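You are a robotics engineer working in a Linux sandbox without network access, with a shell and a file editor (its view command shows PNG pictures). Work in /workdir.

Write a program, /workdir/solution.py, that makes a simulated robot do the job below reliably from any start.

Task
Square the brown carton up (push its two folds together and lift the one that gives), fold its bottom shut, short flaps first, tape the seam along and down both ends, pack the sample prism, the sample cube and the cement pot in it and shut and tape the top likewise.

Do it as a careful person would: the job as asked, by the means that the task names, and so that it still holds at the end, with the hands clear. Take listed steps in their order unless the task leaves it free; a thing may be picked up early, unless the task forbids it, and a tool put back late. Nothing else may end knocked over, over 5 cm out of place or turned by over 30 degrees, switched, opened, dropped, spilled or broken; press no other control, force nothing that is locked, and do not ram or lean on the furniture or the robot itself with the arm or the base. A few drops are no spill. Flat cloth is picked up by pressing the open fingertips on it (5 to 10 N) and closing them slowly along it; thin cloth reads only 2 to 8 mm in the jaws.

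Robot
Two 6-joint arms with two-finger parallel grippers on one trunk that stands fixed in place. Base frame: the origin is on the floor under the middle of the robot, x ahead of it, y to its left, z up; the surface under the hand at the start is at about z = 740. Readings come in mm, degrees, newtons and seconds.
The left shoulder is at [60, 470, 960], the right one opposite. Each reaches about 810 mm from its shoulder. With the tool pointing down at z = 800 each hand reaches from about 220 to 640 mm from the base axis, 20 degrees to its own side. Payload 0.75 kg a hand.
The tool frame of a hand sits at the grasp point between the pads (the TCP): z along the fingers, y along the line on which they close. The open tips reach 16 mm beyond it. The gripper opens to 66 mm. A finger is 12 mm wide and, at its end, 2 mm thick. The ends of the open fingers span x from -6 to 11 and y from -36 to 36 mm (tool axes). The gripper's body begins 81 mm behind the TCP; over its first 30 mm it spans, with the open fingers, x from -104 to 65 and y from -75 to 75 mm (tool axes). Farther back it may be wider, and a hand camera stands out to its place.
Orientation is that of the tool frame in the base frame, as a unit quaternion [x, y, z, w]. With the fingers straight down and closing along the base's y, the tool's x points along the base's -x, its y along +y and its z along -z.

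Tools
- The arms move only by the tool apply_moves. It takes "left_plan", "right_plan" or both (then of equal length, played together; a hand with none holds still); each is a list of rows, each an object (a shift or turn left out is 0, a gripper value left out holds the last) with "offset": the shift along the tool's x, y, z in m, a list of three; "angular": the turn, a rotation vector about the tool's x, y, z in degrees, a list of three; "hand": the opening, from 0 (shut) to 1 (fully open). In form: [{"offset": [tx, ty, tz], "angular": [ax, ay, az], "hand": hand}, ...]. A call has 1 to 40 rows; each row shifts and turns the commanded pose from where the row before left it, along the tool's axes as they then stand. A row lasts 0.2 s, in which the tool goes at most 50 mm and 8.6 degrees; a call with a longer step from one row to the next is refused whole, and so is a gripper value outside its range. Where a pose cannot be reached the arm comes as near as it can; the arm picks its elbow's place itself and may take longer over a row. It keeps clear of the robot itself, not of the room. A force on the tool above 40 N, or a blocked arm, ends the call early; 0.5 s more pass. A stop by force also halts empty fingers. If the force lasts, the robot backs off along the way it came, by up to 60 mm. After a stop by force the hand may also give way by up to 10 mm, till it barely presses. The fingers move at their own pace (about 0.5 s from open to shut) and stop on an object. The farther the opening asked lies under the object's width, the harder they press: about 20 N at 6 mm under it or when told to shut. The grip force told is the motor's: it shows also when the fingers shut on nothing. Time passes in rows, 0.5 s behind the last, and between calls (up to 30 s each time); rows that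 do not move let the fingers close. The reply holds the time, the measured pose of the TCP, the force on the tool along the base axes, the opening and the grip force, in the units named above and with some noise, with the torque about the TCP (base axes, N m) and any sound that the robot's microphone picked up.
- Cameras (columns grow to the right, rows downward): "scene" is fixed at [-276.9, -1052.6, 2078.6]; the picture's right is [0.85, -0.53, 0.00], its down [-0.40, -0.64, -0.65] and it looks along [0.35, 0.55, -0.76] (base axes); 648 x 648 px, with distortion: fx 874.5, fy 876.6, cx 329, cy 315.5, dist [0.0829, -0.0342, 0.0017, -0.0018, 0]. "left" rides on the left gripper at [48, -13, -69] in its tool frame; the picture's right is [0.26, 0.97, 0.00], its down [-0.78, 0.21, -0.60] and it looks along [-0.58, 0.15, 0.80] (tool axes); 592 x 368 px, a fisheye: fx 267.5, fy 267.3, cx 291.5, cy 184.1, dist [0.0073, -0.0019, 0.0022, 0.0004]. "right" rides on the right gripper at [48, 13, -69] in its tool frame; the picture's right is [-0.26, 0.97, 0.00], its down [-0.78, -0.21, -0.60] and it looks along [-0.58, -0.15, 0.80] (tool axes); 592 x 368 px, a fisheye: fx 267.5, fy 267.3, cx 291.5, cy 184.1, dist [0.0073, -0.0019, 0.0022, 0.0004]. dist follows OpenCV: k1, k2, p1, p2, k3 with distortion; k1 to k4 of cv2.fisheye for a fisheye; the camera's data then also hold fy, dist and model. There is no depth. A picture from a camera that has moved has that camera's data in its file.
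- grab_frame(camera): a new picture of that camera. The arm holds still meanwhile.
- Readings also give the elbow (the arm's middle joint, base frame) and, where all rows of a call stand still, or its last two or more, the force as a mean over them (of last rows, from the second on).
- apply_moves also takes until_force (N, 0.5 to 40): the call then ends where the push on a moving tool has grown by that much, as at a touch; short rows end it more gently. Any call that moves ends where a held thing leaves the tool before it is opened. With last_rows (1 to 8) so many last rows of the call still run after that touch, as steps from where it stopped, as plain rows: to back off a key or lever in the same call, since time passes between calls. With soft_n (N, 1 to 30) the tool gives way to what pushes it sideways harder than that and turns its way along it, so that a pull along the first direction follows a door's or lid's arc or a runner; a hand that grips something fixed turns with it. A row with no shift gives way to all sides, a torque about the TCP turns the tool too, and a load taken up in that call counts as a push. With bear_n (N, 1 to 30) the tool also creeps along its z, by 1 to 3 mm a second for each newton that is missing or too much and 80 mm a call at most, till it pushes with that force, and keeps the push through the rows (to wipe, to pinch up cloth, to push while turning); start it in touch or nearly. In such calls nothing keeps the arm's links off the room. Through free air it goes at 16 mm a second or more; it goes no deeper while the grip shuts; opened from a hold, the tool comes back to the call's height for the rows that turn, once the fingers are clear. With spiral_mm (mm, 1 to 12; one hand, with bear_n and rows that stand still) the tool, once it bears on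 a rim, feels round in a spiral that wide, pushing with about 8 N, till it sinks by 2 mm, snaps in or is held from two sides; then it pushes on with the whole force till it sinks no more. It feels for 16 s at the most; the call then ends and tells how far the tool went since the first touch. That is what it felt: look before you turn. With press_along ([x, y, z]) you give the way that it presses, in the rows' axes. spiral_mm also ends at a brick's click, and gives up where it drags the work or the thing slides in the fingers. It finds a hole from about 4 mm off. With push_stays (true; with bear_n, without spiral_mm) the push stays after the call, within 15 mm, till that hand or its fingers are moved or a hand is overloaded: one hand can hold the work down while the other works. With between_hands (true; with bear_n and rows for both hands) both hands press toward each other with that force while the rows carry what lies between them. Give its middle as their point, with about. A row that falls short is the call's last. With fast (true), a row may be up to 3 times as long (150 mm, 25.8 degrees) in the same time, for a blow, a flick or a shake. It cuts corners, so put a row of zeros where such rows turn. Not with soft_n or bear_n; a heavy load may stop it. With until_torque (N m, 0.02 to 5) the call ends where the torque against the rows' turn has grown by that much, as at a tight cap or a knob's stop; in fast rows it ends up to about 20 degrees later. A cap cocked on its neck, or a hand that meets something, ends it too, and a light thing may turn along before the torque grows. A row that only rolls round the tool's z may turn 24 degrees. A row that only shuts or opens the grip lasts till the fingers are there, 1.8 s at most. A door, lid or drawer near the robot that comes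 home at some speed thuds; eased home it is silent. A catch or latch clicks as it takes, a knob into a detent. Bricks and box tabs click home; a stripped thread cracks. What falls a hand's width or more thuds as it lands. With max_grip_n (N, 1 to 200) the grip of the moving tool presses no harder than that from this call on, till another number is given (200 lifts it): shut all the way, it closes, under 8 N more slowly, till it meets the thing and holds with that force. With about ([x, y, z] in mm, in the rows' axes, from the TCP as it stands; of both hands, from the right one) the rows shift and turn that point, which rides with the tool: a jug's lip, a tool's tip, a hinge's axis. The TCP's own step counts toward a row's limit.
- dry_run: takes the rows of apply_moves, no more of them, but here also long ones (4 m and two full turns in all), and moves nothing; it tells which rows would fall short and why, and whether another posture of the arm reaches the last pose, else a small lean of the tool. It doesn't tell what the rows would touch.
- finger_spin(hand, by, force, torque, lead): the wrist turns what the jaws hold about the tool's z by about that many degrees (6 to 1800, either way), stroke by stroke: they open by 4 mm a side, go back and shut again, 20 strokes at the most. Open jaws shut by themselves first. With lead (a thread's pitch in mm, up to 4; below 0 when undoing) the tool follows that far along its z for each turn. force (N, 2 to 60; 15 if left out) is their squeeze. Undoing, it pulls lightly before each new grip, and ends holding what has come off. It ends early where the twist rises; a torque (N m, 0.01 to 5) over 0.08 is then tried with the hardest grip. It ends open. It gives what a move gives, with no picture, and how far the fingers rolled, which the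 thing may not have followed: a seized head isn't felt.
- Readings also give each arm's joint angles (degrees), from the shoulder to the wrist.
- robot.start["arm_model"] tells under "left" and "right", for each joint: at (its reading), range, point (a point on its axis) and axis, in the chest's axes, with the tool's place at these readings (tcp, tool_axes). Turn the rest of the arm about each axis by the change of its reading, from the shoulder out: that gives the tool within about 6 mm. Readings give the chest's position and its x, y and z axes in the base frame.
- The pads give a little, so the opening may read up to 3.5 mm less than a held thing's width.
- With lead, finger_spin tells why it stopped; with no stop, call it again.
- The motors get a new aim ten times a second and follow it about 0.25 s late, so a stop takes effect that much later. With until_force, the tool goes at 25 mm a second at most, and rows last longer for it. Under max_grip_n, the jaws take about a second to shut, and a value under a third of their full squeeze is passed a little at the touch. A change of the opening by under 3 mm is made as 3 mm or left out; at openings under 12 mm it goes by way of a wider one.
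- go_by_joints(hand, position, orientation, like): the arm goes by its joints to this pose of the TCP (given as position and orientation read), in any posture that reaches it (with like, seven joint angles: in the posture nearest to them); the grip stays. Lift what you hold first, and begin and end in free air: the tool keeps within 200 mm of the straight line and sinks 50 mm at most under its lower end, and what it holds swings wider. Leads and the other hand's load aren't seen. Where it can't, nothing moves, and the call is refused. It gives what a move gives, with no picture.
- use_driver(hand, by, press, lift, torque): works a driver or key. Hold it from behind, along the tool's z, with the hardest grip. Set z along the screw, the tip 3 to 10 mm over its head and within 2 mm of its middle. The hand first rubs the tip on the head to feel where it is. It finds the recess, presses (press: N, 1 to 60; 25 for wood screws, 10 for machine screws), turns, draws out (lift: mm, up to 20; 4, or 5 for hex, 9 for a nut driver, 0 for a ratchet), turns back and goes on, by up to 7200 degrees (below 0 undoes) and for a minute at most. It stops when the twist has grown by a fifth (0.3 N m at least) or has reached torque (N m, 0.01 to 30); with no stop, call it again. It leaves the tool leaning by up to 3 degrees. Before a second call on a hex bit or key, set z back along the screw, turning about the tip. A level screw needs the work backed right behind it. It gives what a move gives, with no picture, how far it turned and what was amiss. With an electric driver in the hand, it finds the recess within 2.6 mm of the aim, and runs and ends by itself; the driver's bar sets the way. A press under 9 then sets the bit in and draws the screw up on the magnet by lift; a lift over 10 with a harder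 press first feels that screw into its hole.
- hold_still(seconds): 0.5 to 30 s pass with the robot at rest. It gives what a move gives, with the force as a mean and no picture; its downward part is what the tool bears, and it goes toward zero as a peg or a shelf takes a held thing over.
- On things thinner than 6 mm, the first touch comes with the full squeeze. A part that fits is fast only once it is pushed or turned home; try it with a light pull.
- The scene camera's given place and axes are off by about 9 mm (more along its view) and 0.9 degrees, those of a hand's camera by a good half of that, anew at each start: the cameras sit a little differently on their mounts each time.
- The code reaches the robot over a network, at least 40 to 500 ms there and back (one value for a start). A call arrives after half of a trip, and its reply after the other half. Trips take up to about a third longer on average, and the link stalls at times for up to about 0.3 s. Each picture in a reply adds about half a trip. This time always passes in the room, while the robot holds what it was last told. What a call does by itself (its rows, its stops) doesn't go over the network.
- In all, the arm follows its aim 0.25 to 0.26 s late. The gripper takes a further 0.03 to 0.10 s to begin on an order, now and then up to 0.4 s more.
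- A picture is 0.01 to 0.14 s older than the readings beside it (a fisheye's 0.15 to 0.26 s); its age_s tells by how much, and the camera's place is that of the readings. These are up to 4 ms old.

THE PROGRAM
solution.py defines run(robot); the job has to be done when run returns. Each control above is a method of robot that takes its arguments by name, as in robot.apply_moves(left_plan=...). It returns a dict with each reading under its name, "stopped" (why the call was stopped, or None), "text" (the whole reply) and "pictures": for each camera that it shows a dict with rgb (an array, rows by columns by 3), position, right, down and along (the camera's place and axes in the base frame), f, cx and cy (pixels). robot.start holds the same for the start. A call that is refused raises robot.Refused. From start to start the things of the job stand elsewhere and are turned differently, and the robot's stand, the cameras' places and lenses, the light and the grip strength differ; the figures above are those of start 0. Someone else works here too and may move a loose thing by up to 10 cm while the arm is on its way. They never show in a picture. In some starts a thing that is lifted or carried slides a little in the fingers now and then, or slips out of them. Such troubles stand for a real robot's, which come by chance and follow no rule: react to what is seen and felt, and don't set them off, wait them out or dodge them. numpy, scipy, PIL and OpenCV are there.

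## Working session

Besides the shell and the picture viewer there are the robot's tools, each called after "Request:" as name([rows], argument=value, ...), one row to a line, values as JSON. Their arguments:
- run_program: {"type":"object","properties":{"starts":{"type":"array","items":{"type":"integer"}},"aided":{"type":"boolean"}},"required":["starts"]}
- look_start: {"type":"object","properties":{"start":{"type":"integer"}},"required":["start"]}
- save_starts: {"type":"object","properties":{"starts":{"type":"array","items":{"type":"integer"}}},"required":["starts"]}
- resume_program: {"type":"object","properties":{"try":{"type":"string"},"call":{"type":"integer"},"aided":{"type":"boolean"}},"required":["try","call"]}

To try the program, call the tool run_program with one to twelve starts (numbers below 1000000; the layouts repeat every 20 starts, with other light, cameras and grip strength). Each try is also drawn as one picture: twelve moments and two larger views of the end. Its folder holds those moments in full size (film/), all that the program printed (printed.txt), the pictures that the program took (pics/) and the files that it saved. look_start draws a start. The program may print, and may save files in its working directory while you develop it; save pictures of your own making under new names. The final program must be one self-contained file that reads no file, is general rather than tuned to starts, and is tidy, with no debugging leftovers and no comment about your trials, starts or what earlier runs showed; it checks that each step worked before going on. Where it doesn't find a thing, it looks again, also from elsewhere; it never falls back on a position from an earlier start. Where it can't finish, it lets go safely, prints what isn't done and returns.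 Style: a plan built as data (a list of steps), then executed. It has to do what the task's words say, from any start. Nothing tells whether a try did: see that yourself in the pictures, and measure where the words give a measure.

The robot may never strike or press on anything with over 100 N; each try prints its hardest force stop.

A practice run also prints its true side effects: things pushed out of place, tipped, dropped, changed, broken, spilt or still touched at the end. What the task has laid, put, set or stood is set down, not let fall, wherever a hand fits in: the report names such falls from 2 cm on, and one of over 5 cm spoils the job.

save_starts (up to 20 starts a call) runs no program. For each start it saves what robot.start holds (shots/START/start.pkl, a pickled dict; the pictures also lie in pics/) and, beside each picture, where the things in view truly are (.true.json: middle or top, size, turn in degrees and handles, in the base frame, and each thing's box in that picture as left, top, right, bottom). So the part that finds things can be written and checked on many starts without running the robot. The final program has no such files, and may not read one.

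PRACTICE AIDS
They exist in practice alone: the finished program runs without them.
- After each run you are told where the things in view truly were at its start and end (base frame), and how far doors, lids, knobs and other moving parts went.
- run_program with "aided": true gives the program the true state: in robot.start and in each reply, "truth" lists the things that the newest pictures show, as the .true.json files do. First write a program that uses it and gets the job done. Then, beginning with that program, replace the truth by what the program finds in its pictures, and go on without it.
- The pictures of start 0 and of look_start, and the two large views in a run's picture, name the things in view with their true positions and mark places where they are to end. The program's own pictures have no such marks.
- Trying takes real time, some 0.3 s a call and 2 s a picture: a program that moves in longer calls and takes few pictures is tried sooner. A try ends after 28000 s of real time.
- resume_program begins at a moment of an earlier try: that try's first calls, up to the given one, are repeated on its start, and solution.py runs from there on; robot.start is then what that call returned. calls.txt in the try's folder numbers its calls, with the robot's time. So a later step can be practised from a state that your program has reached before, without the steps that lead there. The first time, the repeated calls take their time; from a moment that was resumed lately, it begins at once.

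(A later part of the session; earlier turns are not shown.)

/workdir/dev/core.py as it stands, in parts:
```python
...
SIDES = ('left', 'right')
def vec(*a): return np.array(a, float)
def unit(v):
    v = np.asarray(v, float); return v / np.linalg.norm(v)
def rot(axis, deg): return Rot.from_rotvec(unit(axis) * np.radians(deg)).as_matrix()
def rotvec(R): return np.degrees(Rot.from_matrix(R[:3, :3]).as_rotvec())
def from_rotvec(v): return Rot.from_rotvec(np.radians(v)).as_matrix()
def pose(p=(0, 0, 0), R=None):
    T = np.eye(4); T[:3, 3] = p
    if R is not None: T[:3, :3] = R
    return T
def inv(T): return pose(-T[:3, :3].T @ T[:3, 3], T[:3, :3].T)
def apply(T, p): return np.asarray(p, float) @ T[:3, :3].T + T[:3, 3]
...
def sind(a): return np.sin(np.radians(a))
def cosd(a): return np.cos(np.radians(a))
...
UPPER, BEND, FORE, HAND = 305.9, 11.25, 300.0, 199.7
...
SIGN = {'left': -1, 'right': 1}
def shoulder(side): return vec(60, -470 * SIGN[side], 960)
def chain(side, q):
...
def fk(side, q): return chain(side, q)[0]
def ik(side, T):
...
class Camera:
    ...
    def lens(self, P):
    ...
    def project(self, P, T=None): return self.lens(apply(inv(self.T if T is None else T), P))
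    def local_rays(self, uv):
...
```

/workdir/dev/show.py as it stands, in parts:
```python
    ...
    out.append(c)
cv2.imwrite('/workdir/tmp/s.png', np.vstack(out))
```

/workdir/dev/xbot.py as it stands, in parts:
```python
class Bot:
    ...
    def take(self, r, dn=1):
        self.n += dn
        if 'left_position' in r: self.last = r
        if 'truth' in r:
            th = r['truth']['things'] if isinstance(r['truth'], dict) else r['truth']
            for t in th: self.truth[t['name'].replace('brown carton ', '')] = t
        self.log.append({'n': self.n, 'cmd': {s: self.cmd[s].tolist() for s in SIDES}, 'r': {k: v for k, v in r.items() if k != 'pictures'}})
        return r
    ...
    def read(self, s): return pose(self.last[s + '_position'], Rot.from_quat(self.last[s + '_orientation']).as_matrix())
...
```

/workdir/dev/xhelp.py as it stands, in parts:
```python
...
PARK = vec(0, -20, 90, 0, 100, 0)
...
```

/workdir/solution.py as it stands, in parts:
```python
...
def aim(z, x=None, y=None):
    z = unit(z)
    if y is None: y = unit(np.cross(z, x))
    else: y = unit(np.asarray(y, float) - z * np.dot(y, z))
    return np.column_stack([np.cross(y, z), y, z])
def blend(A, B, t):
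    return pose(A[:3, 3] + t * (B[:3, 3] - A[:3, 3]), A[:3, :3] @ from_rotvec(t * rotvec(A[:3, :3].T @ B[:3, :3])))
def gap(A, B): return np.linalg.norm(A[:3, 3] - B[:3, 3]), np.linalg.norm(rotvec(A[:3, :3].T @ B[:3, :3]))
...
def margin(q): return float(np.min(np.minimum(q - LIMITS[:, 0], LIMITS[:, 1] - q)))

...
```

```bash
cd /workdir; cat > dev/vis0.py <<'EOF'
from scipy import ndimage as ndi
DIM = dict(L=240.0, W=170.0, t=3.5, hl=55.5, hs=52.0, fl=86.3, fs=86.0, gl=2.5, gs=2.5)
WALLS = ('front', 'right', 'back', 'left')
def panels(shear, flaps=None, D=DIM):
    """Boxes (centre, axes, half sizes) in the carton's frame."""
    L, W, t = D['L'], D['W'], D['t']
    e = vec(cosd(shear), 0, sind(shear)); a = vec(-L / 2, 0, t / 2); b = vec(L / 2, 0, t / 2)
    corners = [a, b, b + W * e, a + W * e]
    C, A, H = [], [], []
    for i, w in enumerate(WALLS):
        p, q = corners[i], corners[(i + 1) % 4]; d = unit(q - p); n = np.cross(d, Y); size = np.linalg.norm(q - p)
        long = i % 2 == 0; h = D['hl'] if long else D['hs']; f = D['fl'] if long else D['fs']; g = D['gl'] if long else D['gs']
        c = (p + q) / 2 - n * t / 2
        C.append(c); A.append(np.column_stack([d, Y, n])); H.append((size / 2, h, t / 2))
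        for k, end in ((-1, 'bottom'), (1, 'top')):
            ang = (flaps or {}).get(f'{w} {end}', 0.0)
            v = k * Y * cosd(ang) + n * sind(ang)
            C.append(c + k * h * Y + v * f / 2); A.append(np.column_stack([d, v, np.cross(d, v)])); H.append((size / 2 - g, f / 2, t / 2))
    return np.array(C), np.array(A), np.array(H)
def cast(boxes, o, d):
    C, A, H = boxes
    lo = np.einsum('bij,bi->bj', A, o - C)[:, None, :]; ld = np.einsum('bij,ni->bnj', A, d)
    ld = np.where(np.abs(ld) < 1e-9, 1e-9, ld)
    t1 = (-H[:, None] - lo) / ld; t2 = (H[:, None] - lo) / ld
    near = np.minimum(t1, t2); tn = near.max(2); tf = np.maximum(t1, t2).min(2)
    tn = np.where((tn <= tf) & (tn > 0), tn, np.inf)
    return tn.min(0), tn.argmin(0)
def edge_samples(boxes, step=8.0):
    idx, loc, tan = [], [], []
    for b, h in enumerate(boxes[2]):
        for ax in (0, 1):
            n = max(2, int(2 * h[ax] / step)); s = (np.arange(n) + 0.5) / n * 2 - 1
            for u in (-1, 1):
                for w in (-1, 1):
                    P = np.zeros((n, 3)); P[:, ax] = s; P[:, 1 - ax] = u; P[:, 2] = w
                    idx += [b] * n; loc.append(P); tan += [ax] * n
    return np.array(idx), np.vstack(loc), np.array(tan)
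def place(boxes, idx, loc): return boxes[0][idx] + np.einsum('nij,nj->ni', boxes[1][idx], loc * boxes[2][idx])
def sample(img, uv): return ndi.map_coordinates(img, [uv[..., 1], uv[..., 0]], order=1, mode='nearest')
def outline(cam, Tc, boxes, S, px=1.0):
    """Samples on the silhouette: indices, pixel places, outward normals."""
    idx, loc, tan = S; P = place(boxes, idx, loc)
    uv = cam.project(P, Tc); t = cam.project(P + boxes[1][idx, :, tan], Tc) - uv
    t /= np.linalg.norm(t, axis=1, keepdims=True) + 1e-9; n = np.column_stack([-t[:, 1], t[:, 0]])
    h, w = cam.rgb.shape[:2]
    k = np.where((uv[:, 0] > 3) & (uv[:, 0] < w - 4) & (uv[:, 1] > 3) & (uv[:, 1] < h - 4) & (apply(inv(Tc), P)[:, 2] > 10))[0]
    def free(d): return np.isinf(cast(boxes, Tc[:3, 3], cam.local_rays(uv[k] + d * n[k]) @ Tc[:3, :3].T)[0])
    a, b = free(0.15) & free(4), free(-0.15) & free(-4)
    a2, b2 = free(2), free(-2)
    a &= ~b2; b &= ~a2
    n[k[b]] *= -1; k = k[a ^ b]
    return k, uv[k], n[k]
def features(cam):
    f = cv2.GaussianBlur(cam.rgb.astype(np.float32), (0, 0), 0.6)
    s = f.sum(2); return (f[..., 0] - f[..., 2]) / (s + 20), s / 3
def search(brown, grey, uv, n, reach):
    s = np.arange(-reach - 3, reach + 3.01, 0.5); P = uv[:, None] + s[None, :, None] * n[:, None]
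    B = sample(brown, P); G = sample(grey, P)
    g = B[:, :-6] - B[:, 6:]; sc = s[3:-3]
    dark = ndi.minimum_filter1d(G, 14, axis=1)[:, 3:-3]
    g = np.where(dark > 45, g, 0) * (1 - 0.3 * np.abs(sc) / reach)
    j = np.clip(g.argmax(1), 1, len(sc) - 2); r = np.arange(len(j))
    a, b, c = g[r, j - 1], g[r, j], g[r, j + 1]
    off = sc[j] + 0.5 * np.clip((a - c) / (2 * (a - 2 * b + c) - 1e-9), -1, 1)
    return off, (b > 0.07) & (a > 0) & (c > 0)
def nudge(T, x): return T @ pose(x[:3], from_rotvec(x[3:6]))
def fit_camera(cam, Tc, boxes):
    S = edge_samples(boxes); brown, grey = features(cam)
    for reach in (35, 30, 20, 12, 8, 4, 3, 3):
        k, uv, n = outline(cam, Tc, boxes, S); off, ok = search(brown, grey, uv, n, reach)
        k, uv, n, off = k[ok], uv[ok], n[ok], off[ok]; P = place(boxes, S[0][k], S[1][k]); tgt = uv + n * off[:, None]
        w = vec(1, 1, 1, 1, 1, 1) * (0.5 if reach > 10 else 0.02)
        r = least_squares(lambda x: np.r_[((cam.project(P, nudge(Tc, x)) - tgt) * n).sum(1), x * w], np.zeros(6), loss='cauchy', f_scale=max(0.5, reach / 6))
        Tc = nudge(Tc, r.x)
    return Tc, k, tgt, n, r.fun[:-6]
EOF
cat > dev/cal1.py <<'EOF'
import glob,sys
for f in ('core','xhelp','vis0'): exec(open(f'/workdir/dev/{f}.py').read())
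for d in sorted(glob.glob('/workdir/runs/004_*')):
    out=[]; ims=[]
    for f in sorted(glob.glob(d+'/p0*.pkl')):
        e=pickle.load(open(f,'rb')); cam=Camera(e['pic']); g=e['truth']['brown carton']
        C=pose((*g['centre'][:2],741.75),rot(Z,g['yaw'])); boxes=panels(2.2)
        T0=inv(C)@cam.T
        try: Tc,k,tgt,n,res=fit_camera(cam,T0,boxes)
        except Exception as ex: print(f,ex); continue
        D=inv(T0)@Tc
        print(f[-14:],len(k),'rms %.2f'%np.sqrt(np.mean(np.minimum(res**2,4))),(C@Tc)[:3,3]-cam.T[:3,3],rotvec((C@Tc)[:3,:3]@cam.T[:3,:3].T))
        out.append(dict(side=e['cam'],T=C@Tc,last=e['last'],pic={k:v for k,v in e['pic'].items() if k!='rgb'},C=C,k=k,tgt=tgt,n=n,res=res))
        im=cam.rgb[:,:,::-1].copy()
        for T,col in ((T0,(255,0,0)),(Tc,(0,255,0))):
            for p in outline(cam,T,boxes,edge_samples(boxes))[1]: cv2.circle(im,tuple(np.round(p).astype(int)),1,col,-1)
        if e['cam']!='scene': ims.append(im)
    pickle.dump(out,open(d+'/cal.pkl','wb'))
cv2.imwrite('/workdir/tmp/s.png',np.vstack([np.hstack(ims[i:i+3]) for i in (0,3,24)]))
EOF
time python3 dev/cal1.py | awk 'NR%3==1'
```

```text
p001_scene.pkl 125 rms 0.26 [ 15.3 -14.2  -9.4] [ 0.3  0.7 -0.5]
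/p004_left.pkl 102 rms 0.13 [13.3  5.5  7.8] [-1.7  4.   3. ]
/p007_left.pkl 141 rms 0.17 [ 8.6  7.6 10. ] [-2.5  3.4  1. ]
/p010_left.pkl 120 rms 0.15 [7.5 4.9 8.4] [-1.3  4.1  1.2]
/p013_left.pkl 152 rms 0.15 [13.4 11.8  3.1] [-3.   3.9  2.6]
/p016_left.pkl 150 rms 0.15 [ 9.9  7.4 11.1] [-2.9  3.   1.9]
/p019_left.pkl 125 rms 0.14 [7.6 4.8 7.3] [-1.2  4.2  1.6]
/p022_left.pkl 176 rms 0.28 [11.3  6.4 10.6] [-2.1  4.   1.9]
/p025_left.pkl 125 rms 0.18 [17.3 10.9  5.3] [-2.9  3.8  2.6]
p028_right.pkl 105 rms 0.09 [ -1.3 -12.5  -1.1] [ 4.8  3.3 -1.2]
p031_right.pkl 146 rms 0.11 [-10.1  -6.7   3.8] [ 3.8  4.7 -2.1]
p034_right.pkl 118 rms 0.08 [-5.9 -2.4 10.2] [ 5.9  2.  -2.4]
p037_right.pkl 123 rms 0.28 [-4.3 -3.1  3.2] [ 3.6 -2.7 -4.9]
p040_right.pkl 121 rms 0.28 [-5.2 -4.8  2.7] [ 3.7 -2.4 -5. ]
p043_right.pkl 153 rms 0.22 [  4.6 -10.9   9.3] [ 2.7 -1.9 -6.3]
p046_right.pkl 136 rms 0.07 [-6.2 -3.2 10.7] [ 5.9  1.8 -1.9]
p049_right.pkl 140 rms 0.19 [-4.6 -8.2  2.4] [ 3.9 -2.9 -4.8]
/p003_left.pkl 120 rms 0.61 [ 87.4  18.4 -62.5] [-3.3 18.7  2.6]
/p006_left.pkl 108 rms 0.21 [-3.5  4.1  6.3] [-2.7  0.7  2.2]
/p009_left.pkl 139 rms 0.15 [0.4 8.7 1.9] [-3.5  0.3  2.4]
/p012_left.pkl 175 rms 0.09 [8.2 3.5 4.2] [-2.4  2.7 -1.3]
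/p015_left.pkl 158 rms 0.15 [-4.3  5.7  4.3] [-2.8  1.1  1.4]
/p018_left.pkl 111 rms 0.07 [ 6.7 -2.2 11.3] [-3.4  2.4  0.6]
/p021_left.pkl 148 rms 0.19 [10.1  6.  13. ] [-2.3  1.3  2.9]
/p024_left.pkl 118 rms 0.10 [7.1 3.6 4.6] [-2.1  2.6 -1.2]
p027_right.pkl 99 rms 0.12 [ -3.9   6.1 -12.4] [-4.5 -2.1  4.8]
p030_right.pkl 92 rms 0.11 [ -6.2   9.3 -14.3] [-4.8 -4.   4.5]
p033_right.pkl 109 rms 0.09 [-4.7  8.7 -9.1] [-5.  -2.3  4.1]
p036_right.pkl 119 rms 0.11 [ -2.5   7.5 -13.3] [-4.5 -4.5  2.3]
p039_right.pkl 137 rms 0.12 [-1.9  8.5  1.8] [-5.1 -5.3  2.7]
p042_right.pkl 123 rms 0.08 [ -1.3  12.2 -13.1] [-6.1 -2.8  3.7]
p045_right.pkl 119 rms 0.19 [ -9.7  16.6 -18.7] [-5.5 -1.3  3.1]
p048_right.pkl 106 rms 0.10 [ -5.3   9.8 -16.6] [-4.5 -3.1  3.1]
real	0m27.879s
user	0m27.618s
sys	0m0.225s
```

View /workdir/tmp/s.png

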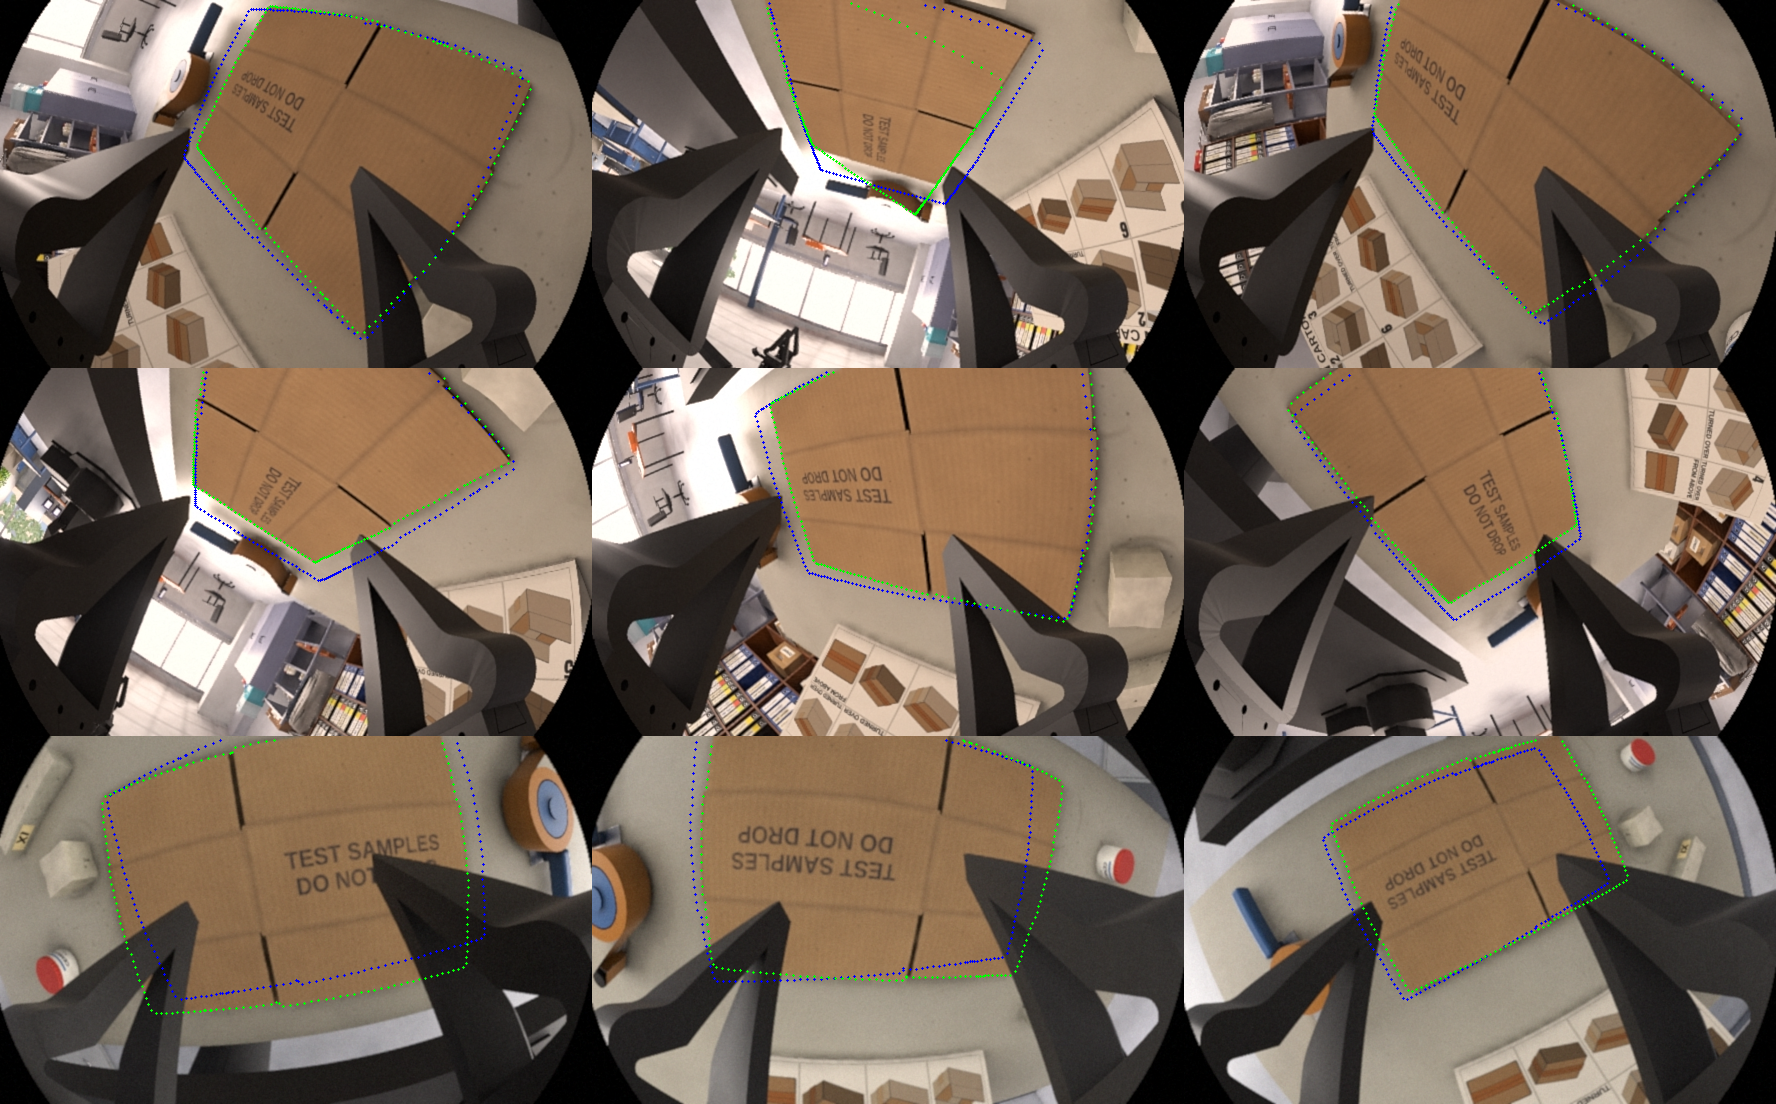

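```bash
cd /workdir; cat > dev/cal2.py <<'EOF'
import glob,sys
for f in ('core','xhelp','vis0'): exec(open(f'/workdir/dev/{f}.py').read())
np.set_printoptions(precision=2, suppress=True, linewidth=200)
def gravity(side,q):
    T,pts,axes=chain(side,q)
    ms=[(0.8,(pts[1]+pts[2])/2,1),(0.75,(pts[2]+pts[3])/2,2),(0.12,pts[3]+T[:3,2]*45,4),(0.65,apply(T,(-12,0,-105)),5)]
    return np.array([sum(m*9.81e-3*np.dot(np.cross(c-pts[j],-Z),axes[j]) for m,c,k in ms if k>=j) for j in range(6)])
def model(side,q,x,use):
    g=gravity(side,q)
    dq=x[:6].copy()
    if 'g' in use: dq+=x[12:18]*g
    if 'b' in use: dq+=x[18:24]*np.tanh(g/0.03)
    T=fk(side,q+dq)
    if 'base' in use:
        S=pose(shoulder(side)); T=nudge(S,x[24:30])@inv(S)@T
    return nudge(T,x[6:12])
if __name__=='__main__':
  for d in sorted(glob.glob('/workdir/runs/004_*')):
    D=pickle.load(open(d+'/cal.pkl','rb'))
    for side in SIDES:
        E=[e for e in D if e['side']==side and np.sqrt(np.mean(np.minimum(e['res']**2,4)))<0.35]
        for e in E:
            e['q']=np.delete(e['last'][side+'_joint angles'],2); e['Tr']=Camera(e['pic']).T
            e['M']=inv(fk(side,e['q']))@e['Tr']
        for use in ((),('g',),('g','b'),('g','b','base')):
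            def res(x):
                o=[]
                for e in E:
                    Dd=inv(e['T'])@model(side,e['q'],x,use)@e['M']; o+=[*Dd[:3,3],*(rotvec(Dd)*5)]
                return np.r_[o,x*0.1]
            r=least_squares(res,np.zeros(30),loss='soft_l1'); R=r.fun[:-30].reshape(-1,6)
            print(d[-7:],side,len(E),use,'rms mm',np.sqrt((R[:,:3]**2).mean(0)),'deg',np.sqrt((R[:,3:]**2).mean(0))/5)
            print('    dq',r.x[:6],'cam',r.x[6:12], *([ 'g',r.x[12:18]] if 'g' in use else []), *(['b',r.x[18:24]] if 'b' in use else []), *(['base',r.x[24:30]] if 'base' in use else []))
EOF
time python3 dev/cal2.py
```

```text
start14 left 23 () rms mm [1.28 1.3  0.87] deg [0.19 0.28 0.09]
    dq [-1.56  0.4  -0.64  4.16  0.86  0.22] cam [ 0.18  0.68 -4.5  -0.15  0.09 -0.22]
start14 left 23 ('g',) rms mm [1.32 1.38 0.82] deg [0.16 0.2  0.1 ]
    dq [-1.56  0.17 -0.49  4.13  0.99  0.24] cam [ 0.15  0.71 -4.82 -0.2   0.07 -0.24] g [-0.    0.03 -0.03 -0.53 -0.9  -2.66]
start14 left 23 ('g', 'b') rms mm [1.31 1.39 0.82] deg [0.16 0.2  0.1 ]
    dq [-1.56  0.08 -0.28  4.13  0.99  0.24] cam [ 0.14  0.71 -4.84 -0.2   0.07 -0.24] g [ 0.    0.03 -0.01 -0.45 -0.93 -0.15] b [-0.    0.08 -0.28 -0.02  0.   -0.13]
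start14 left 23 ('g', 'b', 'base') rms mm [1.11 1.17 0.67] deg [0.15 0.19 0.08]
    dq [-0.58  0.32  0.31  4.18  0.73  0.45] cam [ 0.21  0.43 -3.37 -0.1   0.05 -0.45] g [-0.    0.07 -0.16  0.75  0.15 -0.78] b [ 0.    0.32  0.31  0.01 -0.   -0.04] base [ 4.85  1.24 -3.58 -1.32 -0.95  0.58]
start14 right 24 () rms mm [2.95 2.29 2.12] deg [0.32 0.35 0.18]
    dq [-1.99 -1.73  1.75  5.64 -1.6  -0.28] cam [ 4.44 -0.54 -0.6  -0.07  0.34 -0.28]
start14 right 24 ('g',) rms mm [2.89 2.36 1.65] deg [0.34 0.35 0.16]
    dq [-2.03 -2.21  2.14  5.67 -1.63 -0.28] cam [ 4.36 -0.51 -0.31 -0.04  0.36 -0.28] g [ 0.    0.08 -0.12  0.78 -0.47 -2.43]
start14 right 24 ('g', 'b') rms mm [3.   2.48 1.59] deg [0.3  0.33 0.15]
    dq [-2.04 -1.18  1.06  5.69 -1.54 -0.28] cam [ 4.38 -0.49 -0.17 -0.03  0.37 -0.27] g [-0.    0.1  -0.11  0.51 -1.7  -8.66] b [ 0.   -1.18  1.06  0.07  0.37  0.34]
start14 right 24 ('g', 'b', 'base') rms mm [1.59 1.02 0.62] deg [0.1  0.23 0.08]
    dq [-0.8  -0.62  0.2   5.31 -1.25 -0.06] cam [ 4.32  0.38 -1.08 -0.11  0.24 -0.06] g [ 0.    0.06 -0.02 -0.37 -0.42 -4.64] b [ 0.   -0.62  0.2   0.02  0.05  0.2 ] base [-4.61 -4.62 -2.25  0.33  0.27 -0.8 ]
start16 left 23 () rms mm [1.39 0.81 0.78] deg [0.15 0.24 0.16]
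    dq [-0.72 -0.46  0.61  3.29 -1.86 -0.2 ] cam [ 8.72  4.99 -3.76 -0.52 -0.5   0.1 ]
start16 left 23 ('g',) rms mm [1.28 0.76 0.81] deg [0.13 0.15 0.2 ]
    dq [-0.73 -0.66 -0.13  3.35 -1.78 -0.2 ] cam [ 8.72  5.04 -3.96 -0.54 -0.5   0.1 ] g [ 0.    0.02  0.25 -0.19 -0.86 -4.71]
start16 left 23 ('g', 'b') rms mm [1.3  0.76 0.78] deg [0.14 0.15 0.2 ]
    dq [-0.73 -0.32 -0.14  3.35 -1.79 -0.21] cam [ 8.72  5.06 -3.98 -0.54 -0.5   0.1 ] g [-0.    0.02  0.29 -0.19 -1.21 -1.95] b [ 0.   -0.32 -0.14  0.    0.09 -0.13]
start16 left 23 ('g', 'b', 'base') rms mm [1.24 0.61 0.67] deg [0.1  0.15 0.1 ]
    dq [-0.5  -0.12 -0.04  3.2  -1.65 -0.32] cam [ 8.36  5.24 -3.72 -0.61 -0.48  0.22] g [ 0.    0.    0.09 -0.35 -0.55 -0.09] b [ 0.   -0.12 -0.04  0.06  0.07 -0.08] base [-3.62 -0.16 -1.04 -0.18  0.2   0.5 ]
start16 right 24 () rms mm [2.22 1.24 0.53] deg [0.23 0.35 0.07]
    dq [ 2.75  0.51 -0.45 -6.2  -0.04 -0.08] cam [-1.74  4.29  6.46 -1.01  0.35 -0.09]
start16 right 24 ('g',) rms mm [2.17 1.26 0.58] deg [0.23 0.35 0.07]
    dq [ 2.76  0.26 -0.76 -6.22 -0.04 -0.08] cam [-1.81  4.29  6.45 -1.01  0.33 -0.09] g [-0.    0.04  0.1  -0.21 -0.03 -0.78]
start16 right 24 ('g', 'b') rms mm [2.22 1.27 0.57] deg [0.23 0.33 0.07]
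    dq [ 2.76  0.15 -0.31 -6.23 -0.04 -0.08] cam [-1.7   4.3   6.45 -1.01  0.37 -0.09] g [ 0.    0.04  0.06 -0.82  0.79 -0.04] b [ 0.    0.15 -0.31  0.16 -0.08 -0.01]
start16 right 24 ('g', 'b', 'base') rms mm [1.91 1.01 0.34] deg [0.15 0.26 0.07]
    dq [ 0.98  0.31  0.46 -5.98 -0.04 -0.43] cam [-2.02  4.43  7.33 -0.7   0.45 -0.44] g [ 0.   -0.01 -0.39 -0.04  0.41 -0.64] b [-0.    0.31  0.46  0.05 -0.04 -0.03] base [-2.56  4.55  0.87 -0.2  -0.26  0.98]
real	1m28.046s
user	1m28.164s
sys	0m0.052s
```

```bash
cd /workdir; cat > dev/cal3.py <<'EOF'
exec(open('/workdir/dev/cal2.py').read().split("if __name__")[0])
for d,side in (('004_start14','right'),('004_start16','right'),('004_start14','left')):
    D=pickle.load(open('/workdir/runs/'+d+'/cal.pkl','rb'))
    E=[e for e in D if e['side']==side]
    prev=PARK
    for e in E:
        e['q']=np.delete(e['last'][side+'_joint angles'],2); e['Tr']=Camera(e['pic']).T
        e['M']=inv(fk(side,e['q']))@e['Tr']; e['dir']=np.sign(e['q']-prev); prev=e['q']
    E=[e for e in E if np.sqrt(np.mean(np.minimum(e['res']**2,4)))<0.35]
    def mod(e,x): return nudge(fk(side,e['q']+x[:6]+x[12:18]*e['dir']),x[6:12])@e['M']
    def res(x):
        o=[]
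        for e in E:
            Dd=inv(e['T'])@mod(e,x); o+=[*Dd[:3,3],*(rotvec(Dd)*5)]
        return np.r_[o,x*0.1]
    r=least_squares(res,np.zeros(18),loss='soft_l1'); R=r.fun[:-18].reshape(-1,6); x=r.x
    print(d,side,np.sqrt((R**2).mean(0)),x[:6],x[6:12],'dir',x[12:])
    if d=='004_start14' and side=='right':
      for e in sorted(E,key=lambda e:e['q'][0]):
        Tt=e['T']@inv(e['M'])@inv(nudge(np.eye(4),x[6:12]))
        qt=min(ik(side,Tt),key=lambda q:np.abs(q-e['q']).sum())
        print(np.round(e['q']).astype(int),qt-e['q'],e['dir'].astype(int))
EOF
time python3 dev/cal3.py
```

```text
004_start14 right [2.88 2.26 1.85 1.66 1.81 0.82] [-1.99 -1.74  1.67  5.68 -1.52 -0.28] [ 4.74 -0.29 -0.08 -0.1   0.41 -0.27] dir [ 0.07  0.03 -0.03 -0.17 -0.01 -0.07]
[-23  30  92  38 105 -43] [-2.62 -0.67  1.13  4.96 -1.09 -1.28] [-1  1 -1  1  1 -1]
[-20   0 120  33  83 -70] [-2.99 -1.55  1.26  5.21 -0.67 -0.73] [-1 -1  1  1  1 -1]
[-19   5 136  63  72   7] [-3.03 -0.64  0.88  4.8  -0.45 -0.88] [-1 -1  1  1 -1 -1]
[-16  18 104  33  91 -68] [-2.67 -1.48  1.7   5.25 -1.26 -0.74] [-1  1 -1  1  1 -1]
[ -7  14 112  44  62 157] [-2.31 -0.59  0.8   5.34 -0.72 -0.62] [-1  1  1  1 -1  1]
[  9  -4 117  27  52 158] [-2.71 -1.17  1.14  6.09 -0.69 -1.25] [-1 -1  1  1 -1  1]
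[  9 -23 127  29  50 138] [-3.4  -1.42  0.96  6.49 -0.01 -1.75] [-1 -1  1  1 -1  1]
[ 18  28  64  15 112  -6] [-2.13 -1.55  2.01  5.45 -1.84 -0.56] [-1  1 -1  1  1 -1]
[ 19 -15 108  17  85  15] [-2.53 -1.83  1.31  5.7  -1.03 -0.78] [-1 -1  1  1 -1  1]
[22 19 80 18 94 41] [-2.12 -1.6   1.91  5.48 -1.75 -0.63] [-1  1 -1  1  0 -1]
[33  9 82 10 94 49] [-2.06 -1.96  1.97  5.52 -1.72 -0.42] [-1 -1  1  1 -1  1]
[33 17 89  8 76 89] [-2.04 -1.9   2.21  5.66 -1.97 -0.58] [-1  1 -1  1  1  1]
[ 36  -4 100   8  71  96] [-2.31 -2.45  2.4   5.86 -1.88 -0.94] [ 1  1  1  1 -1  1]
[ 36  24  63   7 107  50] [-2.03 -2.    2.37  5.52 -2.05 -0.4 ] [-1 -1  1  1 -1  1]
[ 38  19  63   7 101  87] [-1.97 -3.2   4.11  5.46 -3.01 -0.83] [-1  1 -1  1  1  1]
[ 41  -2 103   3  69  93] [-1.98 -2.42  2.36  5.67 -1.96 -0.58] [ 1  1 -1 -1  1 -1]
[  43   24   76  -17   84 -142] [-2.11 -2.43  2.94  5.91 -2.45 -0.03] [ 1 -1  1 -1 -1 -1]
[ 46  34  68 -18 103 -43] [-1.63 -1.99  2.62  5.74 -2.34  0.4 ] [-1  1  1  1 -1  1]
[ 48  25  62 -23 110 -73] [-2.28 -1.51  1.39  6.18 -1.42 -0.31] [ 1  1 -1 -1  1 -1]
[ 49  34  55 -21 116 -48] [-1.73 -2.45  3.2   6.01 -2.46  0.56] [ 1  1 -1 -1  1 -1]
[  52    7  102  -29   69 -120] [-1.74 -2.56  2.71  5.63 -2.31  0.36] [ 1  1 -1 -1 -1 -1]
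[ 52  15  77 -27  98 -89] [-1.67 -2.4   2.68  5.83 -2.14  0.46] [ 1  1 -1 -1  1 -1]
[ 64   7  94 -35  92 -76] [-1.3  -2.17  1.98  5.73 -1.6   0.64] [ 1 -1 -1 -1  1 -1]
[ 69  20  80 -19 103  38] [-1.17 -2.34  2.54  5.58 -2.25  0.69] [ 1 -1  1 -1  1  1]
004_start16 right [2.19 1.16 0.62 1.09 1.69 0.41] [ 2.75  0.52 -0.45 -6.21 -0.03 -0.09] [-1.73  4.33  6.53 -1.02  0.37 -0.1 ] dir [ 0.03 -0.06 -0.06  0.   -0.06 -0.05]
004_start14 left [1.3  1.34 0.82 0.87 1.4  0.48] [-1.58  0.37 -0.61  4.19  0.88  0.21] [ 0.22  0.67 -4.2  -0.16  0.1  -0.21] dir [ 0.01  0.02  0.05  0.02 -0.01 -0.01]
real	0m3.391s
user	0m3.452s
sys	0m0.068s
```

```bash
cd /workdir; cat >> dev/core.py <<'EOF'

def spin(axis, deg):
    a = np.radians(deg); c, s = np.cos(a), np.sin(a); i, j = (axis + 1) % 3, (axis + 2) % 3
    R = np.zeros(np.shape(a) + (3, 3)); R[..., axis, axis] = 1
    R[..., i, i] = c; R[..., j, j] = c; R[..., i, j] = -s; R[..., j, i] = s
    return R
def fk(side, q):
    q = np.asarray(q, float); s = SIGN[side]
    R0 = spin(2, s * q[..., 0]); R2 = R0 @ spin(1, q[..., 1] + q[..., 2])
    R = R2 @ spin(2, s * q[..., 3]) @ spin(1, q[..., 4]) @ spin(2, s * q[..., 5])
    T = np.zeros(q.shape[:-1] + (4, 4)); T[..., 3, 3] = 1; T[..., :3, :3] = R
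    T[..., :3, 3] = shoulder(side) + UPPER * (R0 @ spin(1, q[..., 1] + BEND))[..., 2] + FORE * R2[..., 2] + HAND * R[..., 2]
    return T
def small(x): return pose(x[:3], from_rotvec(x[3:6]))
class Model:
    """x: joint offsets 0:6, base 6:12, camera mount 12:18"""
    def __init__(self, side, x=None):
        self.side = side; self.x = np.zeros(18) if x is None else np.array(x, float)
        S = pose(shoulder(side)); self.base = S @ small(self.x[6:12]) @ inv(S); self.mount = small(self.x[12:18])
    def true(self, q): return self.base @ fk(self.side, q + self.x[:6])
    def joints(self, T, near):
        qs = [q - self.x[:6] for q in ik(self.side, inv(self.base) @ T)]
        if not qs: return None
        qs = [q + 360 * np.round((near - q) / 360) for q in qs]
        return min(qs, key=lambda q: np.abs(q - near).sum())
EOF
cat > dev/cal4.py <<'EOF'
import glob,sys
for f in ('core','xhelp','vis0'): exec(open(f'/workdir/dev/{f}.py').read())
np.set_printoptions(precision=2, suppress=True, linewidth=200)
out={}
for d in sorted(glob.glob('/workdir/runs/004_*')):
    D=pickle.load(open(d+'/cal.pkl','rb')); st=int(d.split('start')[1]); out[st]={}
    for side in SIDES:
        E=[e for e in D if e['side']==side and np.sqrt(np.mean(np.minimum(e['res']**2,4)))<0.35]
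        Q=np.array([np.delete(e['last'][side+'_joint angles'],2) for e in E]); M=np.array([inv(fk(side,q))@Camera(e['pic']).T for q,e in zip(Q,E)])
        if side=='left': print('mount',M.mean(0)[:3].tolist(),M[:,:3,3].std(0))
        boxes=panels(2.2); S=edge_samples(boxes); cam=Camera(E[0]['pic'])
        I=np.concatenate([[i]*len(e['k']) for i,e in enumerate(E)])
        P=np.vstack([apply(e['C'],place(boxes,S[0][e['k']],S[1][e['k']])) for e in E]); tgt=np.vstack([e['tgt'] for e in E]); n=np.vstack([e['n'] for e in E])
        def res(x):
            m=Model(side,x); T=m.true(Q)@m.mount@M
            L=np.einsum('nji,nj->ni',T[I,:3,:3],P-T[I,:3,3])
            return np.r_[((cam.lens(L)-tgt)*n).sum(1),x/np.array([2,2,2,5,2,2,4,4,4,.5,.5,.5,4,4,4,.5,.5,.5])]
        r=least_squares(res,np.zeros(18),loss='soft_l1',f_scale=0.5)
        print(st,side,'px',np.sqrt(np.mean(np.minimum(r.fun[:-18]**2,9))),r.x[:6],r.x[6:12],r.x[12:])
        out[st][side]=np.round(r.x,3).tolist()
open('/workdir/dev/calib.py','w').write('CALIB = '+repr(out)+'\n')
EOF
python3 dev/cal4.py
```

```text
mount [[0.2585119212726349, -0.7748913684063711, -0.5768133661529578, 48.06116568349074], [0.9660070909379889, 0.2077914951558901, 0.1537908384049506, -12.652385155700555], [0.0006854621676742565, -0.596962910114389, 0.8022673236202135, -69.90295876250676]] [0.38 0.35 0.32]
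14 left px 0.408818534887454 [-1.27 -0.24  0.02  4.07  0.72  0.66] [ 2.33  1.89 -2.23 -0.17 -0.06  0.05] [-0.73  0.45 -1.54 -0.24  0.14 -0.03]
14 right px 0.29298404389732335 [-1.72 -0.2  -0.16  5.3  -1.21 -0.29] [-6.98 -4.23  0.17  0.39  0.03 -0.06] [ 4.46  0.1   0.77 -0.08  0.23 -0.02]
mount [[0.25648316576137786, -0.7750840403966166, -0.5774592034922456, 48.10010398615617], [0.9665478974270727, 0.2057649382518209, 0.15311621767843944, -12.740797640162466], [0.00014297111912147428, -0.5974139938528472, 0.8019316613882108, -70.26306083481504]] [0.34 0.31 0.34]
16 left px 0.33713155931611116 [-0.93 -0.1   0.14  3.29 -1.7  -0.48] [-4.12  1.03 -1.39 -0.29 -0.03  0.04] [ 7.64  5.06 -2.6  -0.63 -0.4   0.03]
16 right px 0.23302775997520653 [ 1.78  0.38 -0.39 -5.96 -0.08 -1.02] [-3.22  4.75  2.18 -0.3  -0.1   0.06] [-1.89  3.88  8.61 -0.7   0.38 -0.05]
```

```bash
cd /workdir; cat > dev/xbot.py <<'EOF'
class Bot:
    def __init__(self, robot, state=None):
        self.robot = robot; self.last = robot.start; self.n = 0; self.log = []; self.npic = 0
        self.model = {s: Model(s, CALIB[START][s]) for s in SIDES}
        self.qc = {s: self.q(s) for s in SIDES}
        self.truth = {}; self.mem = {}
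        if state:
            self.qc = {s: np.array(state['qc'][s]) for s in SIDES}; self.n = state['n']; self.truth = state['truth']; self.mem = state['mem']
        self.out = open('log.txt', 'w')
        self.take(robot.start, 0)
    def say(self, *a): print(f'[{self.n}]', *a, file=self.out); self.out.flush()
    def take(self, r, dn=1):
        self.n += dn
        if 'left_position' in r: self.last = r
        if 'truth' in r:
            for t in r['truth']['things']: self.truth[t['name'].replace('brown carton ', '')] = dict(t, time=r['truth'].get('time_s'))
        self.log.append({'n': self.n, 'qc': {s: self.qc[s].tolist() for s in SIDES}, 'truth': dict(self.truth), 'mem': dict(self.mem), 'r': {k: v for k, v in r.items() if k not in ('pictures', 'truth')}})
        extra = {k: v for k, v in r.items() if k not in ('text', 'truth', 'pictures', 'clock', 'taken', 'arm_model') and not k.startswith(('left_', 'right_', 'chest')) and 'allow a turn' not in k and v is not None}
        if extra: self.say('  !', extra)
        return r
    def save(self): pickle.dump(self.log, open('log.pkl', 'wb'))
    def q(self, s): return np.delete(np.array(self.last[s + '_joint angles']), 2)
    def read(self, s): return self.model[s].true(self.q(s))
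    def cmd(self, s): return self.model[s].true(self.qc[s])
    def force(self, s): return np.array(self.last.get(s + '_mean force', self.last[s + '_force']))
    def width(self, s): return self.last[s + '_width']
    def solve(self, s, T, near=None):
        q = self.model[s].joints(T, self.qc[s] if near is None else near)
        if q is None or margin(q) < 0.5: raise RuntimeError(f'{s} cannot reach {T[:3,3]} z {T[:3,2]} q {q}')
        return q
    def play(self, Q, hands=None, **opt):
        n = max(len(p) for p in Q.values())
        for i in range(0, n, 40):
            plans = {}
            for s, p in Q.items():
                rows = []; A = fk(s, self.qc[s])
                for j in range(i, min(n, i + 40)):
                    self.qc[s] = p[min(j, len(p) - 1)]; B = fk(s, self.qc[s]); D = inv(A) @ B; A = B
                    row = {'offset': (D[:3, 3] / 1000).tolist(), 'angular': rotvec(D).tolist()}
                    if hands and s in hands: row['hand'] = float(hands[s])
                    rows.append(row)
                plans[s + '_plan'] = rows
            r = self.robot.apply_moves(**plans, **opt)
            short = any('out of reach' in k for k in r)
            if r['stopped'] or short or any(k in opt for k in ('soft_n', 'bear_n')):
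                self.last = r
                for s in Q: self.qc[s] = self.q(s)
            self.take(r)
            if r['stopped'] or short: return r
        return r
    def move(self, left=None, right=None, speed=30, turn=6, hands=None, rest=0, **opt):
        tg = {s: (T if isinstance(T, list) else [T]) for s, T in (('left', left), ('right', right)) if T is not None}
        m = max(len(v) for v in tg.values()); Q = {s: [self.qc[s]] for s in tg}; cur = {s: self.cmd(s) for s in tg}
        for k in range(m):
            nx = {s: v[min(k, len(v) - 1)] for s, v in tg.items()}
            n = max(1, *[int(np.ceil(max(gap(cur[s], nx[s])[0] / speed, gap(cur[s], nx[s])[1] / turn) - 1e-6)) for s in tg])
            for s in tg:
                for i in range(n):
                    q = self.solve(s, blend(cur[s], nx[s], (i + 1) / n), Q[s][-1])
                    if np.abs(q - Q[s][-1]).max() > 30: raise RuntimeError(f'{s} jump {Q[s][-1]} {q}')
                    Q[s].append(q)
            cur = nx
        return self.play({s: v[1:] + [v[-1]] * rest for s, v in Q.items()}, hands, **opt)
    def glide(self, left=None, right=None, speed=40, turn=7.5, **opt):
        tg = {s: np.array(q, float) for s, q in (('left', left), ('right', right)) if q is not None}
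        tg = {s: q if q.ndim == 1 else self.solve(s, q, vec(*self.qc[s][:3], 0, 60, 0)) for s, q in tg.items()}
        n = 1
        while True:
            Q = {s: np.linspace(self.qc[s], tg[s], n + 1) for s in tg}
            g = np.array([gap(a, c) for s in tg for a, c in zip(fk(s, Q[s]), fk(s, Q[s])[1:])])
            if g[:, 0].max() <= speed and g[:, 1].max() <= turn and max(np.abs(tg[s] - self.qc[s]).max() for s in tg) / n <= 10: break
            n += 1
        return self.play({s: list(p[1:]) + [p[-1]] for s, p in Q.items()}, **opt)
    def grip(self, s, opening, **opt): return self.play({s: [self.qc[s]] * 3}, {s: opening}, **opt)
    def joints(self, s, q):
        q = np.array(q, float)
        if q.ndim == 2: q = self.solve(s, q)
        T = fk(s, q)
        r = self.robot.go_by_joints(hand=s, position=T[:3, 3].tolist(), orientation=Rot.from_matrix(T[:3, :3]).as_quat().tolist(), like=np.insert(q, 2, 0).tolist())
        self.qc[s] = q; return self.take(r)
    def wait(self, t): return self.take(self.robot.hold_still(seconds=t))
    def look(self, cam, name=None):
        r = self.take(self.robot.grab_frame(camera=cam)); p = r['pictures'][cam]
        self.npic += 1; c = Camera(p)
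        if cam in SIDES: c.T = self.read(cam) @ self.model[cam].mount @ CAM[cam]
        pickle.dump({'pic': p, 'T': c.T, 'last': {k: v for k, v in self.last.items() if k != 'pictures'}, 'truth': dict(self.truth), 'cam': cam, 'n': self.n, 'tool': {s: self.read(s) for s in SIDES}}, open(f'p{self.npic:03d}_{name or cam}.pkl', 'wb'))
        return c
    def status(self, tag='', sides=SIDES):
        o = [tag]
        for s in sides:
            o.append(f"{s[0].upper()} p{np.round(self.read(s)[:3,3]).astype(int)} e{self.read(s)[:3,3]-self.cmd(s)[:3,3]} F{self.force(s)} w{self.width(s):.0f}")
        self.say(*o)
    def carton(self, tag=''):
        t = self.truth; g = lambda n: int(t[n]['now']) if n in t else None
        c = t.get('brown carton', {})
        self.say(tag, 't', c.get('time'), self.last['clock'], 'carton', c.get('centre'), c.get('yaw'), c.get('tilt'), 'walls', g('right wall'), 'bot LRFB', [g(k + ' bottom flap') for k in ('left', 'right', 'front', 'back')], 'top', [g(k + ' top flap') for k in ('left', 'right', 'front', 'back')])
def run(robot):
    b = Bot(robot, globals().get('STATE'))
    try: main(b)
    except Exception:
        import traceback; b.say(traceback.format_exc()); print(traceback.format_exc()[-600:])
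    b.save()
EOF
cat > dev/mk.py <<'EOF'
#!/usr/bin/env python3
"""mk.py exp.py [try [call]]: builds solution.py from core, xbot, helpers and the experiment"""
import sys, pickle, glob, os
os.chdir('/workdir')
src = ''.join(open(f'dev/{f}.py').read() for f in ('core', 'calib', 'xbot', 'xhelp'))
src += open('dev/' + sys.argv[1]).read()
if len(sys.argv) > 2:
    d = glob.glob(f'runs/{int(sys.argv[2]):03d}_*')[0]
    log = pickle.load(open(d + '/log.pkl', 'rb'))
    e = log[-1] if len(sys.argv) < 4 else [x for x in log if x['n'] == int(sys.argv[3])][-1]
    src += f"\nSTATE = pickle.loads({pickle.dumps({k: e[k] for k in ('n', 'qc', 'truth', 'mem')})!r})\n"
    print(d, 'call', e['n'])
open('solution.py', 'w').write(src)
EOF
cat > dev/xhelp.py <<'EOF'
CAM = {s: pose((48, 12.7*SIGN[s], -70), aim((-0.577, -0.1535*SIGN[s], 0.802), x=(-0.257*SIGN[s], 0.966, 0))) for s in SIDES}
PARK = vec(0, -20, 90, 0, 100, 0)
BODY = np.array([(x, y, z) for x in (-104, 65) for y in (-75, 75) for z in (-81, -130)] + [(0, 36, 16), (0, -36, 16), (-120, 0, -130)], float)
def tip(p, h, el, roll=0, at=(0, 0, 16)):
    """tool pointing along heading h (vector), el degrees down; its point `at` at p"""
    z = unit(h) * cosd(el) - Z * sind(el)
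    R = aim(z, y=np.cross(Z, h)) @ rot(Z, roll)
    return pose(np.asarray(p, float) - R @ vec(*at), R)
EOF
cat > dev/x3.py <<'EOF'
START = 14
def main(b):
    g = b.truth['brown carton']; C = pose((*g['centre'][:2], 740), rot(Z, g['yaw'])); u = C[:3, 0]
    P = lambda a, z, v=0: apply(C, (a, v, z))
    for s in SIDES: b.joints(s, b.q(s) + vec(0, -1, 0, 0, 0, 0))
    b.look('scene')
    L = lambda a, z: tip(P(a, z), u, 60); R = lambda a, z, el=65: tip(P(a, z), -u, el)
    b.glide(left=L(-140, 120), right=R(310, 120))
    b.move(left=L(-140, 15), right=R(310, 15), rest=2); b.status('above')
    for z in (8, 4, 1):
        b.move(left=L(-140, z), right=R(310, z), rest=2); b.status(f'z{z}')
    b.look('left'); b.look('right')
    for d in (8, 14, 20):
        b.move(left=L(-140 + d, 2), right=R(310 - d, 2), rest=2); b.status(f'in{d}'); b.carton()
    for th in (5, 10, 20, 30, 45, 60, 75, 90):
        k = min(1, th / 75)
        r = 168 - 22 * k; off = -8 * (1 - k)
        b.move(right=R(120 + r * cosd(th) + 8 * k * sind(th), 3.5 + r * sind(th) + off, 65 - 25 * k), speed=8, rest=2); b.status(f'th{th}'); b.carton()
        if th in (20, 60, 90): b.look('scene')
EOF
dev/mk.py x3.py
```

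```text
(no output)
```

Request:
run_program(starts=[14], aided=true)

```text
start 14: the program crashed; ended at 0 s after 0 calls; force stops 0; side effects: none; picture: runs/005_start14/film.png
truly, at the start (base frame, mm): brown carton middle [400.0, -165.0, 742.0], turned -90.0 degrees; sample prism middle [536.0, 168.0, 760.0], turned -50.0 degrees; brown carton inside top [350.0, -165.0, 828.0], turned -90.0 degrees; sample cube middle [318.0, 72.0, 765.0], turned -53.0 degrees; cement pot middle [417.0, 162.0, 763.0], turned 175.0 degrees; brown carton back wall middle [400.0, -335.0, 752.0], turned to 178.0 degrees (shut 90.0, open 0.0); brown carton right wall middle [400.0, -370.0, 745.0], turned to 2.0 degrees (shut 90.0, open 0.0); brown carton back top flap middle [499.0, -335.0, 752.0], turned to 0.0 degrees (shut 90.0, open 0.0); brown carton back bottom flap middle [301.0, -335.0, 752.0], turned to 0.0 degrees (shut 90.0, open 0.0); brown carton right top flap middle [495.0, -370.0, 745.0], turned to -0.0 degrees (shut 90.0, open 0.0); brown carton right bottom flap middle [305.0, -370.0, 745.0], turned to -0.0 degrees (shut 90.0, open 0.0); brown carton left wall middle [400.0, -130.0, 749.0], turned to 2.0 degrees (shut 90.0, open 0.0); brown carton front top flap middle [499.0, -165.0, 742.0], turned to 0.0 degrees (shut 90.0, open 0.0); brown carton front bottom flap middle [301.0, -165.0, 742.0], turned to 0.0 degrees (shut 90.0, open 0.0); brown carton left top flap middle [495.0, -130.0, 749.0], turned to 0.0 degrees (shut 90.0, open 0.0); brown carton left bottom flap middle [305.0, -130.0, 749.0], turned to 0.0 degrees (shut 90.0, open 0.0)
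truly, at the end (base frame, mm): brown carton middle [400.0, -165.0, 742.0], turned -90.0 degrees; sample prism middle [536.0, 168.0, 760.0], turned -50.0 degrees; brown carton inside top [350.0, -165.0, 828.0], turned -90.0 degrees; sample cube middle [318.0, 72.0, 765.0], turned -53.0 degrees; cement pot middle [417.0, 162.0, 763.0], turned 175.0 degrees; brown carton back wall middle [400.0, -335.0, 752.0], turned to 178.0 degrees (shut 90.0, open 0.0); brown carton right wall middle [400.0, -370.0, 745.0], turned to 2.0 degrees (shut 90.0, open 0.0); brown carton back top flap middle [499.0, -335.0, 752.0], turned to 0.0 degrees (shut 90.0, open 0.0); brown carton back bottom flap middle [301.0, -335.0, 752.0], turned to 0.0 degrees (shut 90.0, open 0.0); brown carton right top flap middle [495.0, -370.0, 745.0], turned to -0.0 degrees (shut 90.0, open 0.0); brown carton right bottom flap middle [305.0, -370.0, 745.0], turned to -0.0 degrees (shut 90.0, open 0.0); brown carton left wall middle [400.0, -130.0, 749.0], turned to 2.0 degrees (shut 90.0, open 0.0); brown carton front top flap middle [499.0, -165.0, 742.0], turned to 0.0 degrees (shut 90.0, open 0.0); brown carton front bottom flap middle [301.0, -165.0, 742.0], turned to 0.0 degrees (shut 90.0, open 0.0); brown carton left top flap middle [495.0, -130.0, 749.0], turned to 0.0 degrees (shut 90.0, open 0.0); brown carton left bottom flap middle [305.0, -130.0, 749.0], turned to 0.0 degrees (shut 90.0, open 0.0)
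truly, parts that move: brown carton back wall turns from 90 (shut) to 0 (open) degrees: 178 at the start, 178 to 178 on the way, 178 at the end; brown carton right wall turns from 90 (shut) to 0 (open) degrees: 2 at the start, 2 to 2 on the way, 2 at the end; brown carton back top flap turns from 90 (shut) to 0 (open) degrees: 0 at the start, 0 to 0 on the way, 0 at the end; brown carton back bottom flap turns from 90 (shut) to 0 (open) degrees: 0 at the start, 0 to 0 on the way, 0 at the end; brown carton right top flap turns from 90 (shut) to 0 (open) degrees: -0 at the start, -0 to -0 on the way, -0 at the end; brown carton right bottom flap turns from 90 (shut) to 0 (open) degrees: -0 at the start, -0 to -0 on the way, -0 at the end; brown carton left wall turns from 90 (shut) to 0 (open) degrees: 2 at the start, 2 to 2 on the way, 2 at the end; brown carton front top flap turns from 90 (shut) to 0 (open) degrees: 0 at the start, 0 to 0 on the way, 0 at the end
Traceback (most recent call last):
  File "solution.py", line 223, in run
    b = Bot(robot, globals().get('STATE'))
  File "solution.py", line 135, in __init__
    self.take(robot.start, 0)
    ~~~~~~~~~^^^^^^^^^^^^^^^^
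  File "solution.py", line 141, in take
    for t in r['truth']['things']: self.truth[t['name'].replace('brown carton ', '')] = dict(t, time=r['truth'].get('time_s'))
             ~~~~~~~~~~^^^^^^^^^^
TypeError: list indices must be integers or slices, not str
```

```bash
cd /workdir; dev/show.py 5; cat runs/005*/log.txt
```

```text
Traceback (most recent call last):
  File "/workdir/dev/show.py", line 23, in <module>
    W = (cols or max(1, int(1900 / max(i.shape[1] for i in ims)))) * max(i.shape[1] for i in ims)
                                   ~~~^^^^^^^^^^^^^^^^^^^^^^^^^
ValueError: max() iterable argument is empty
```

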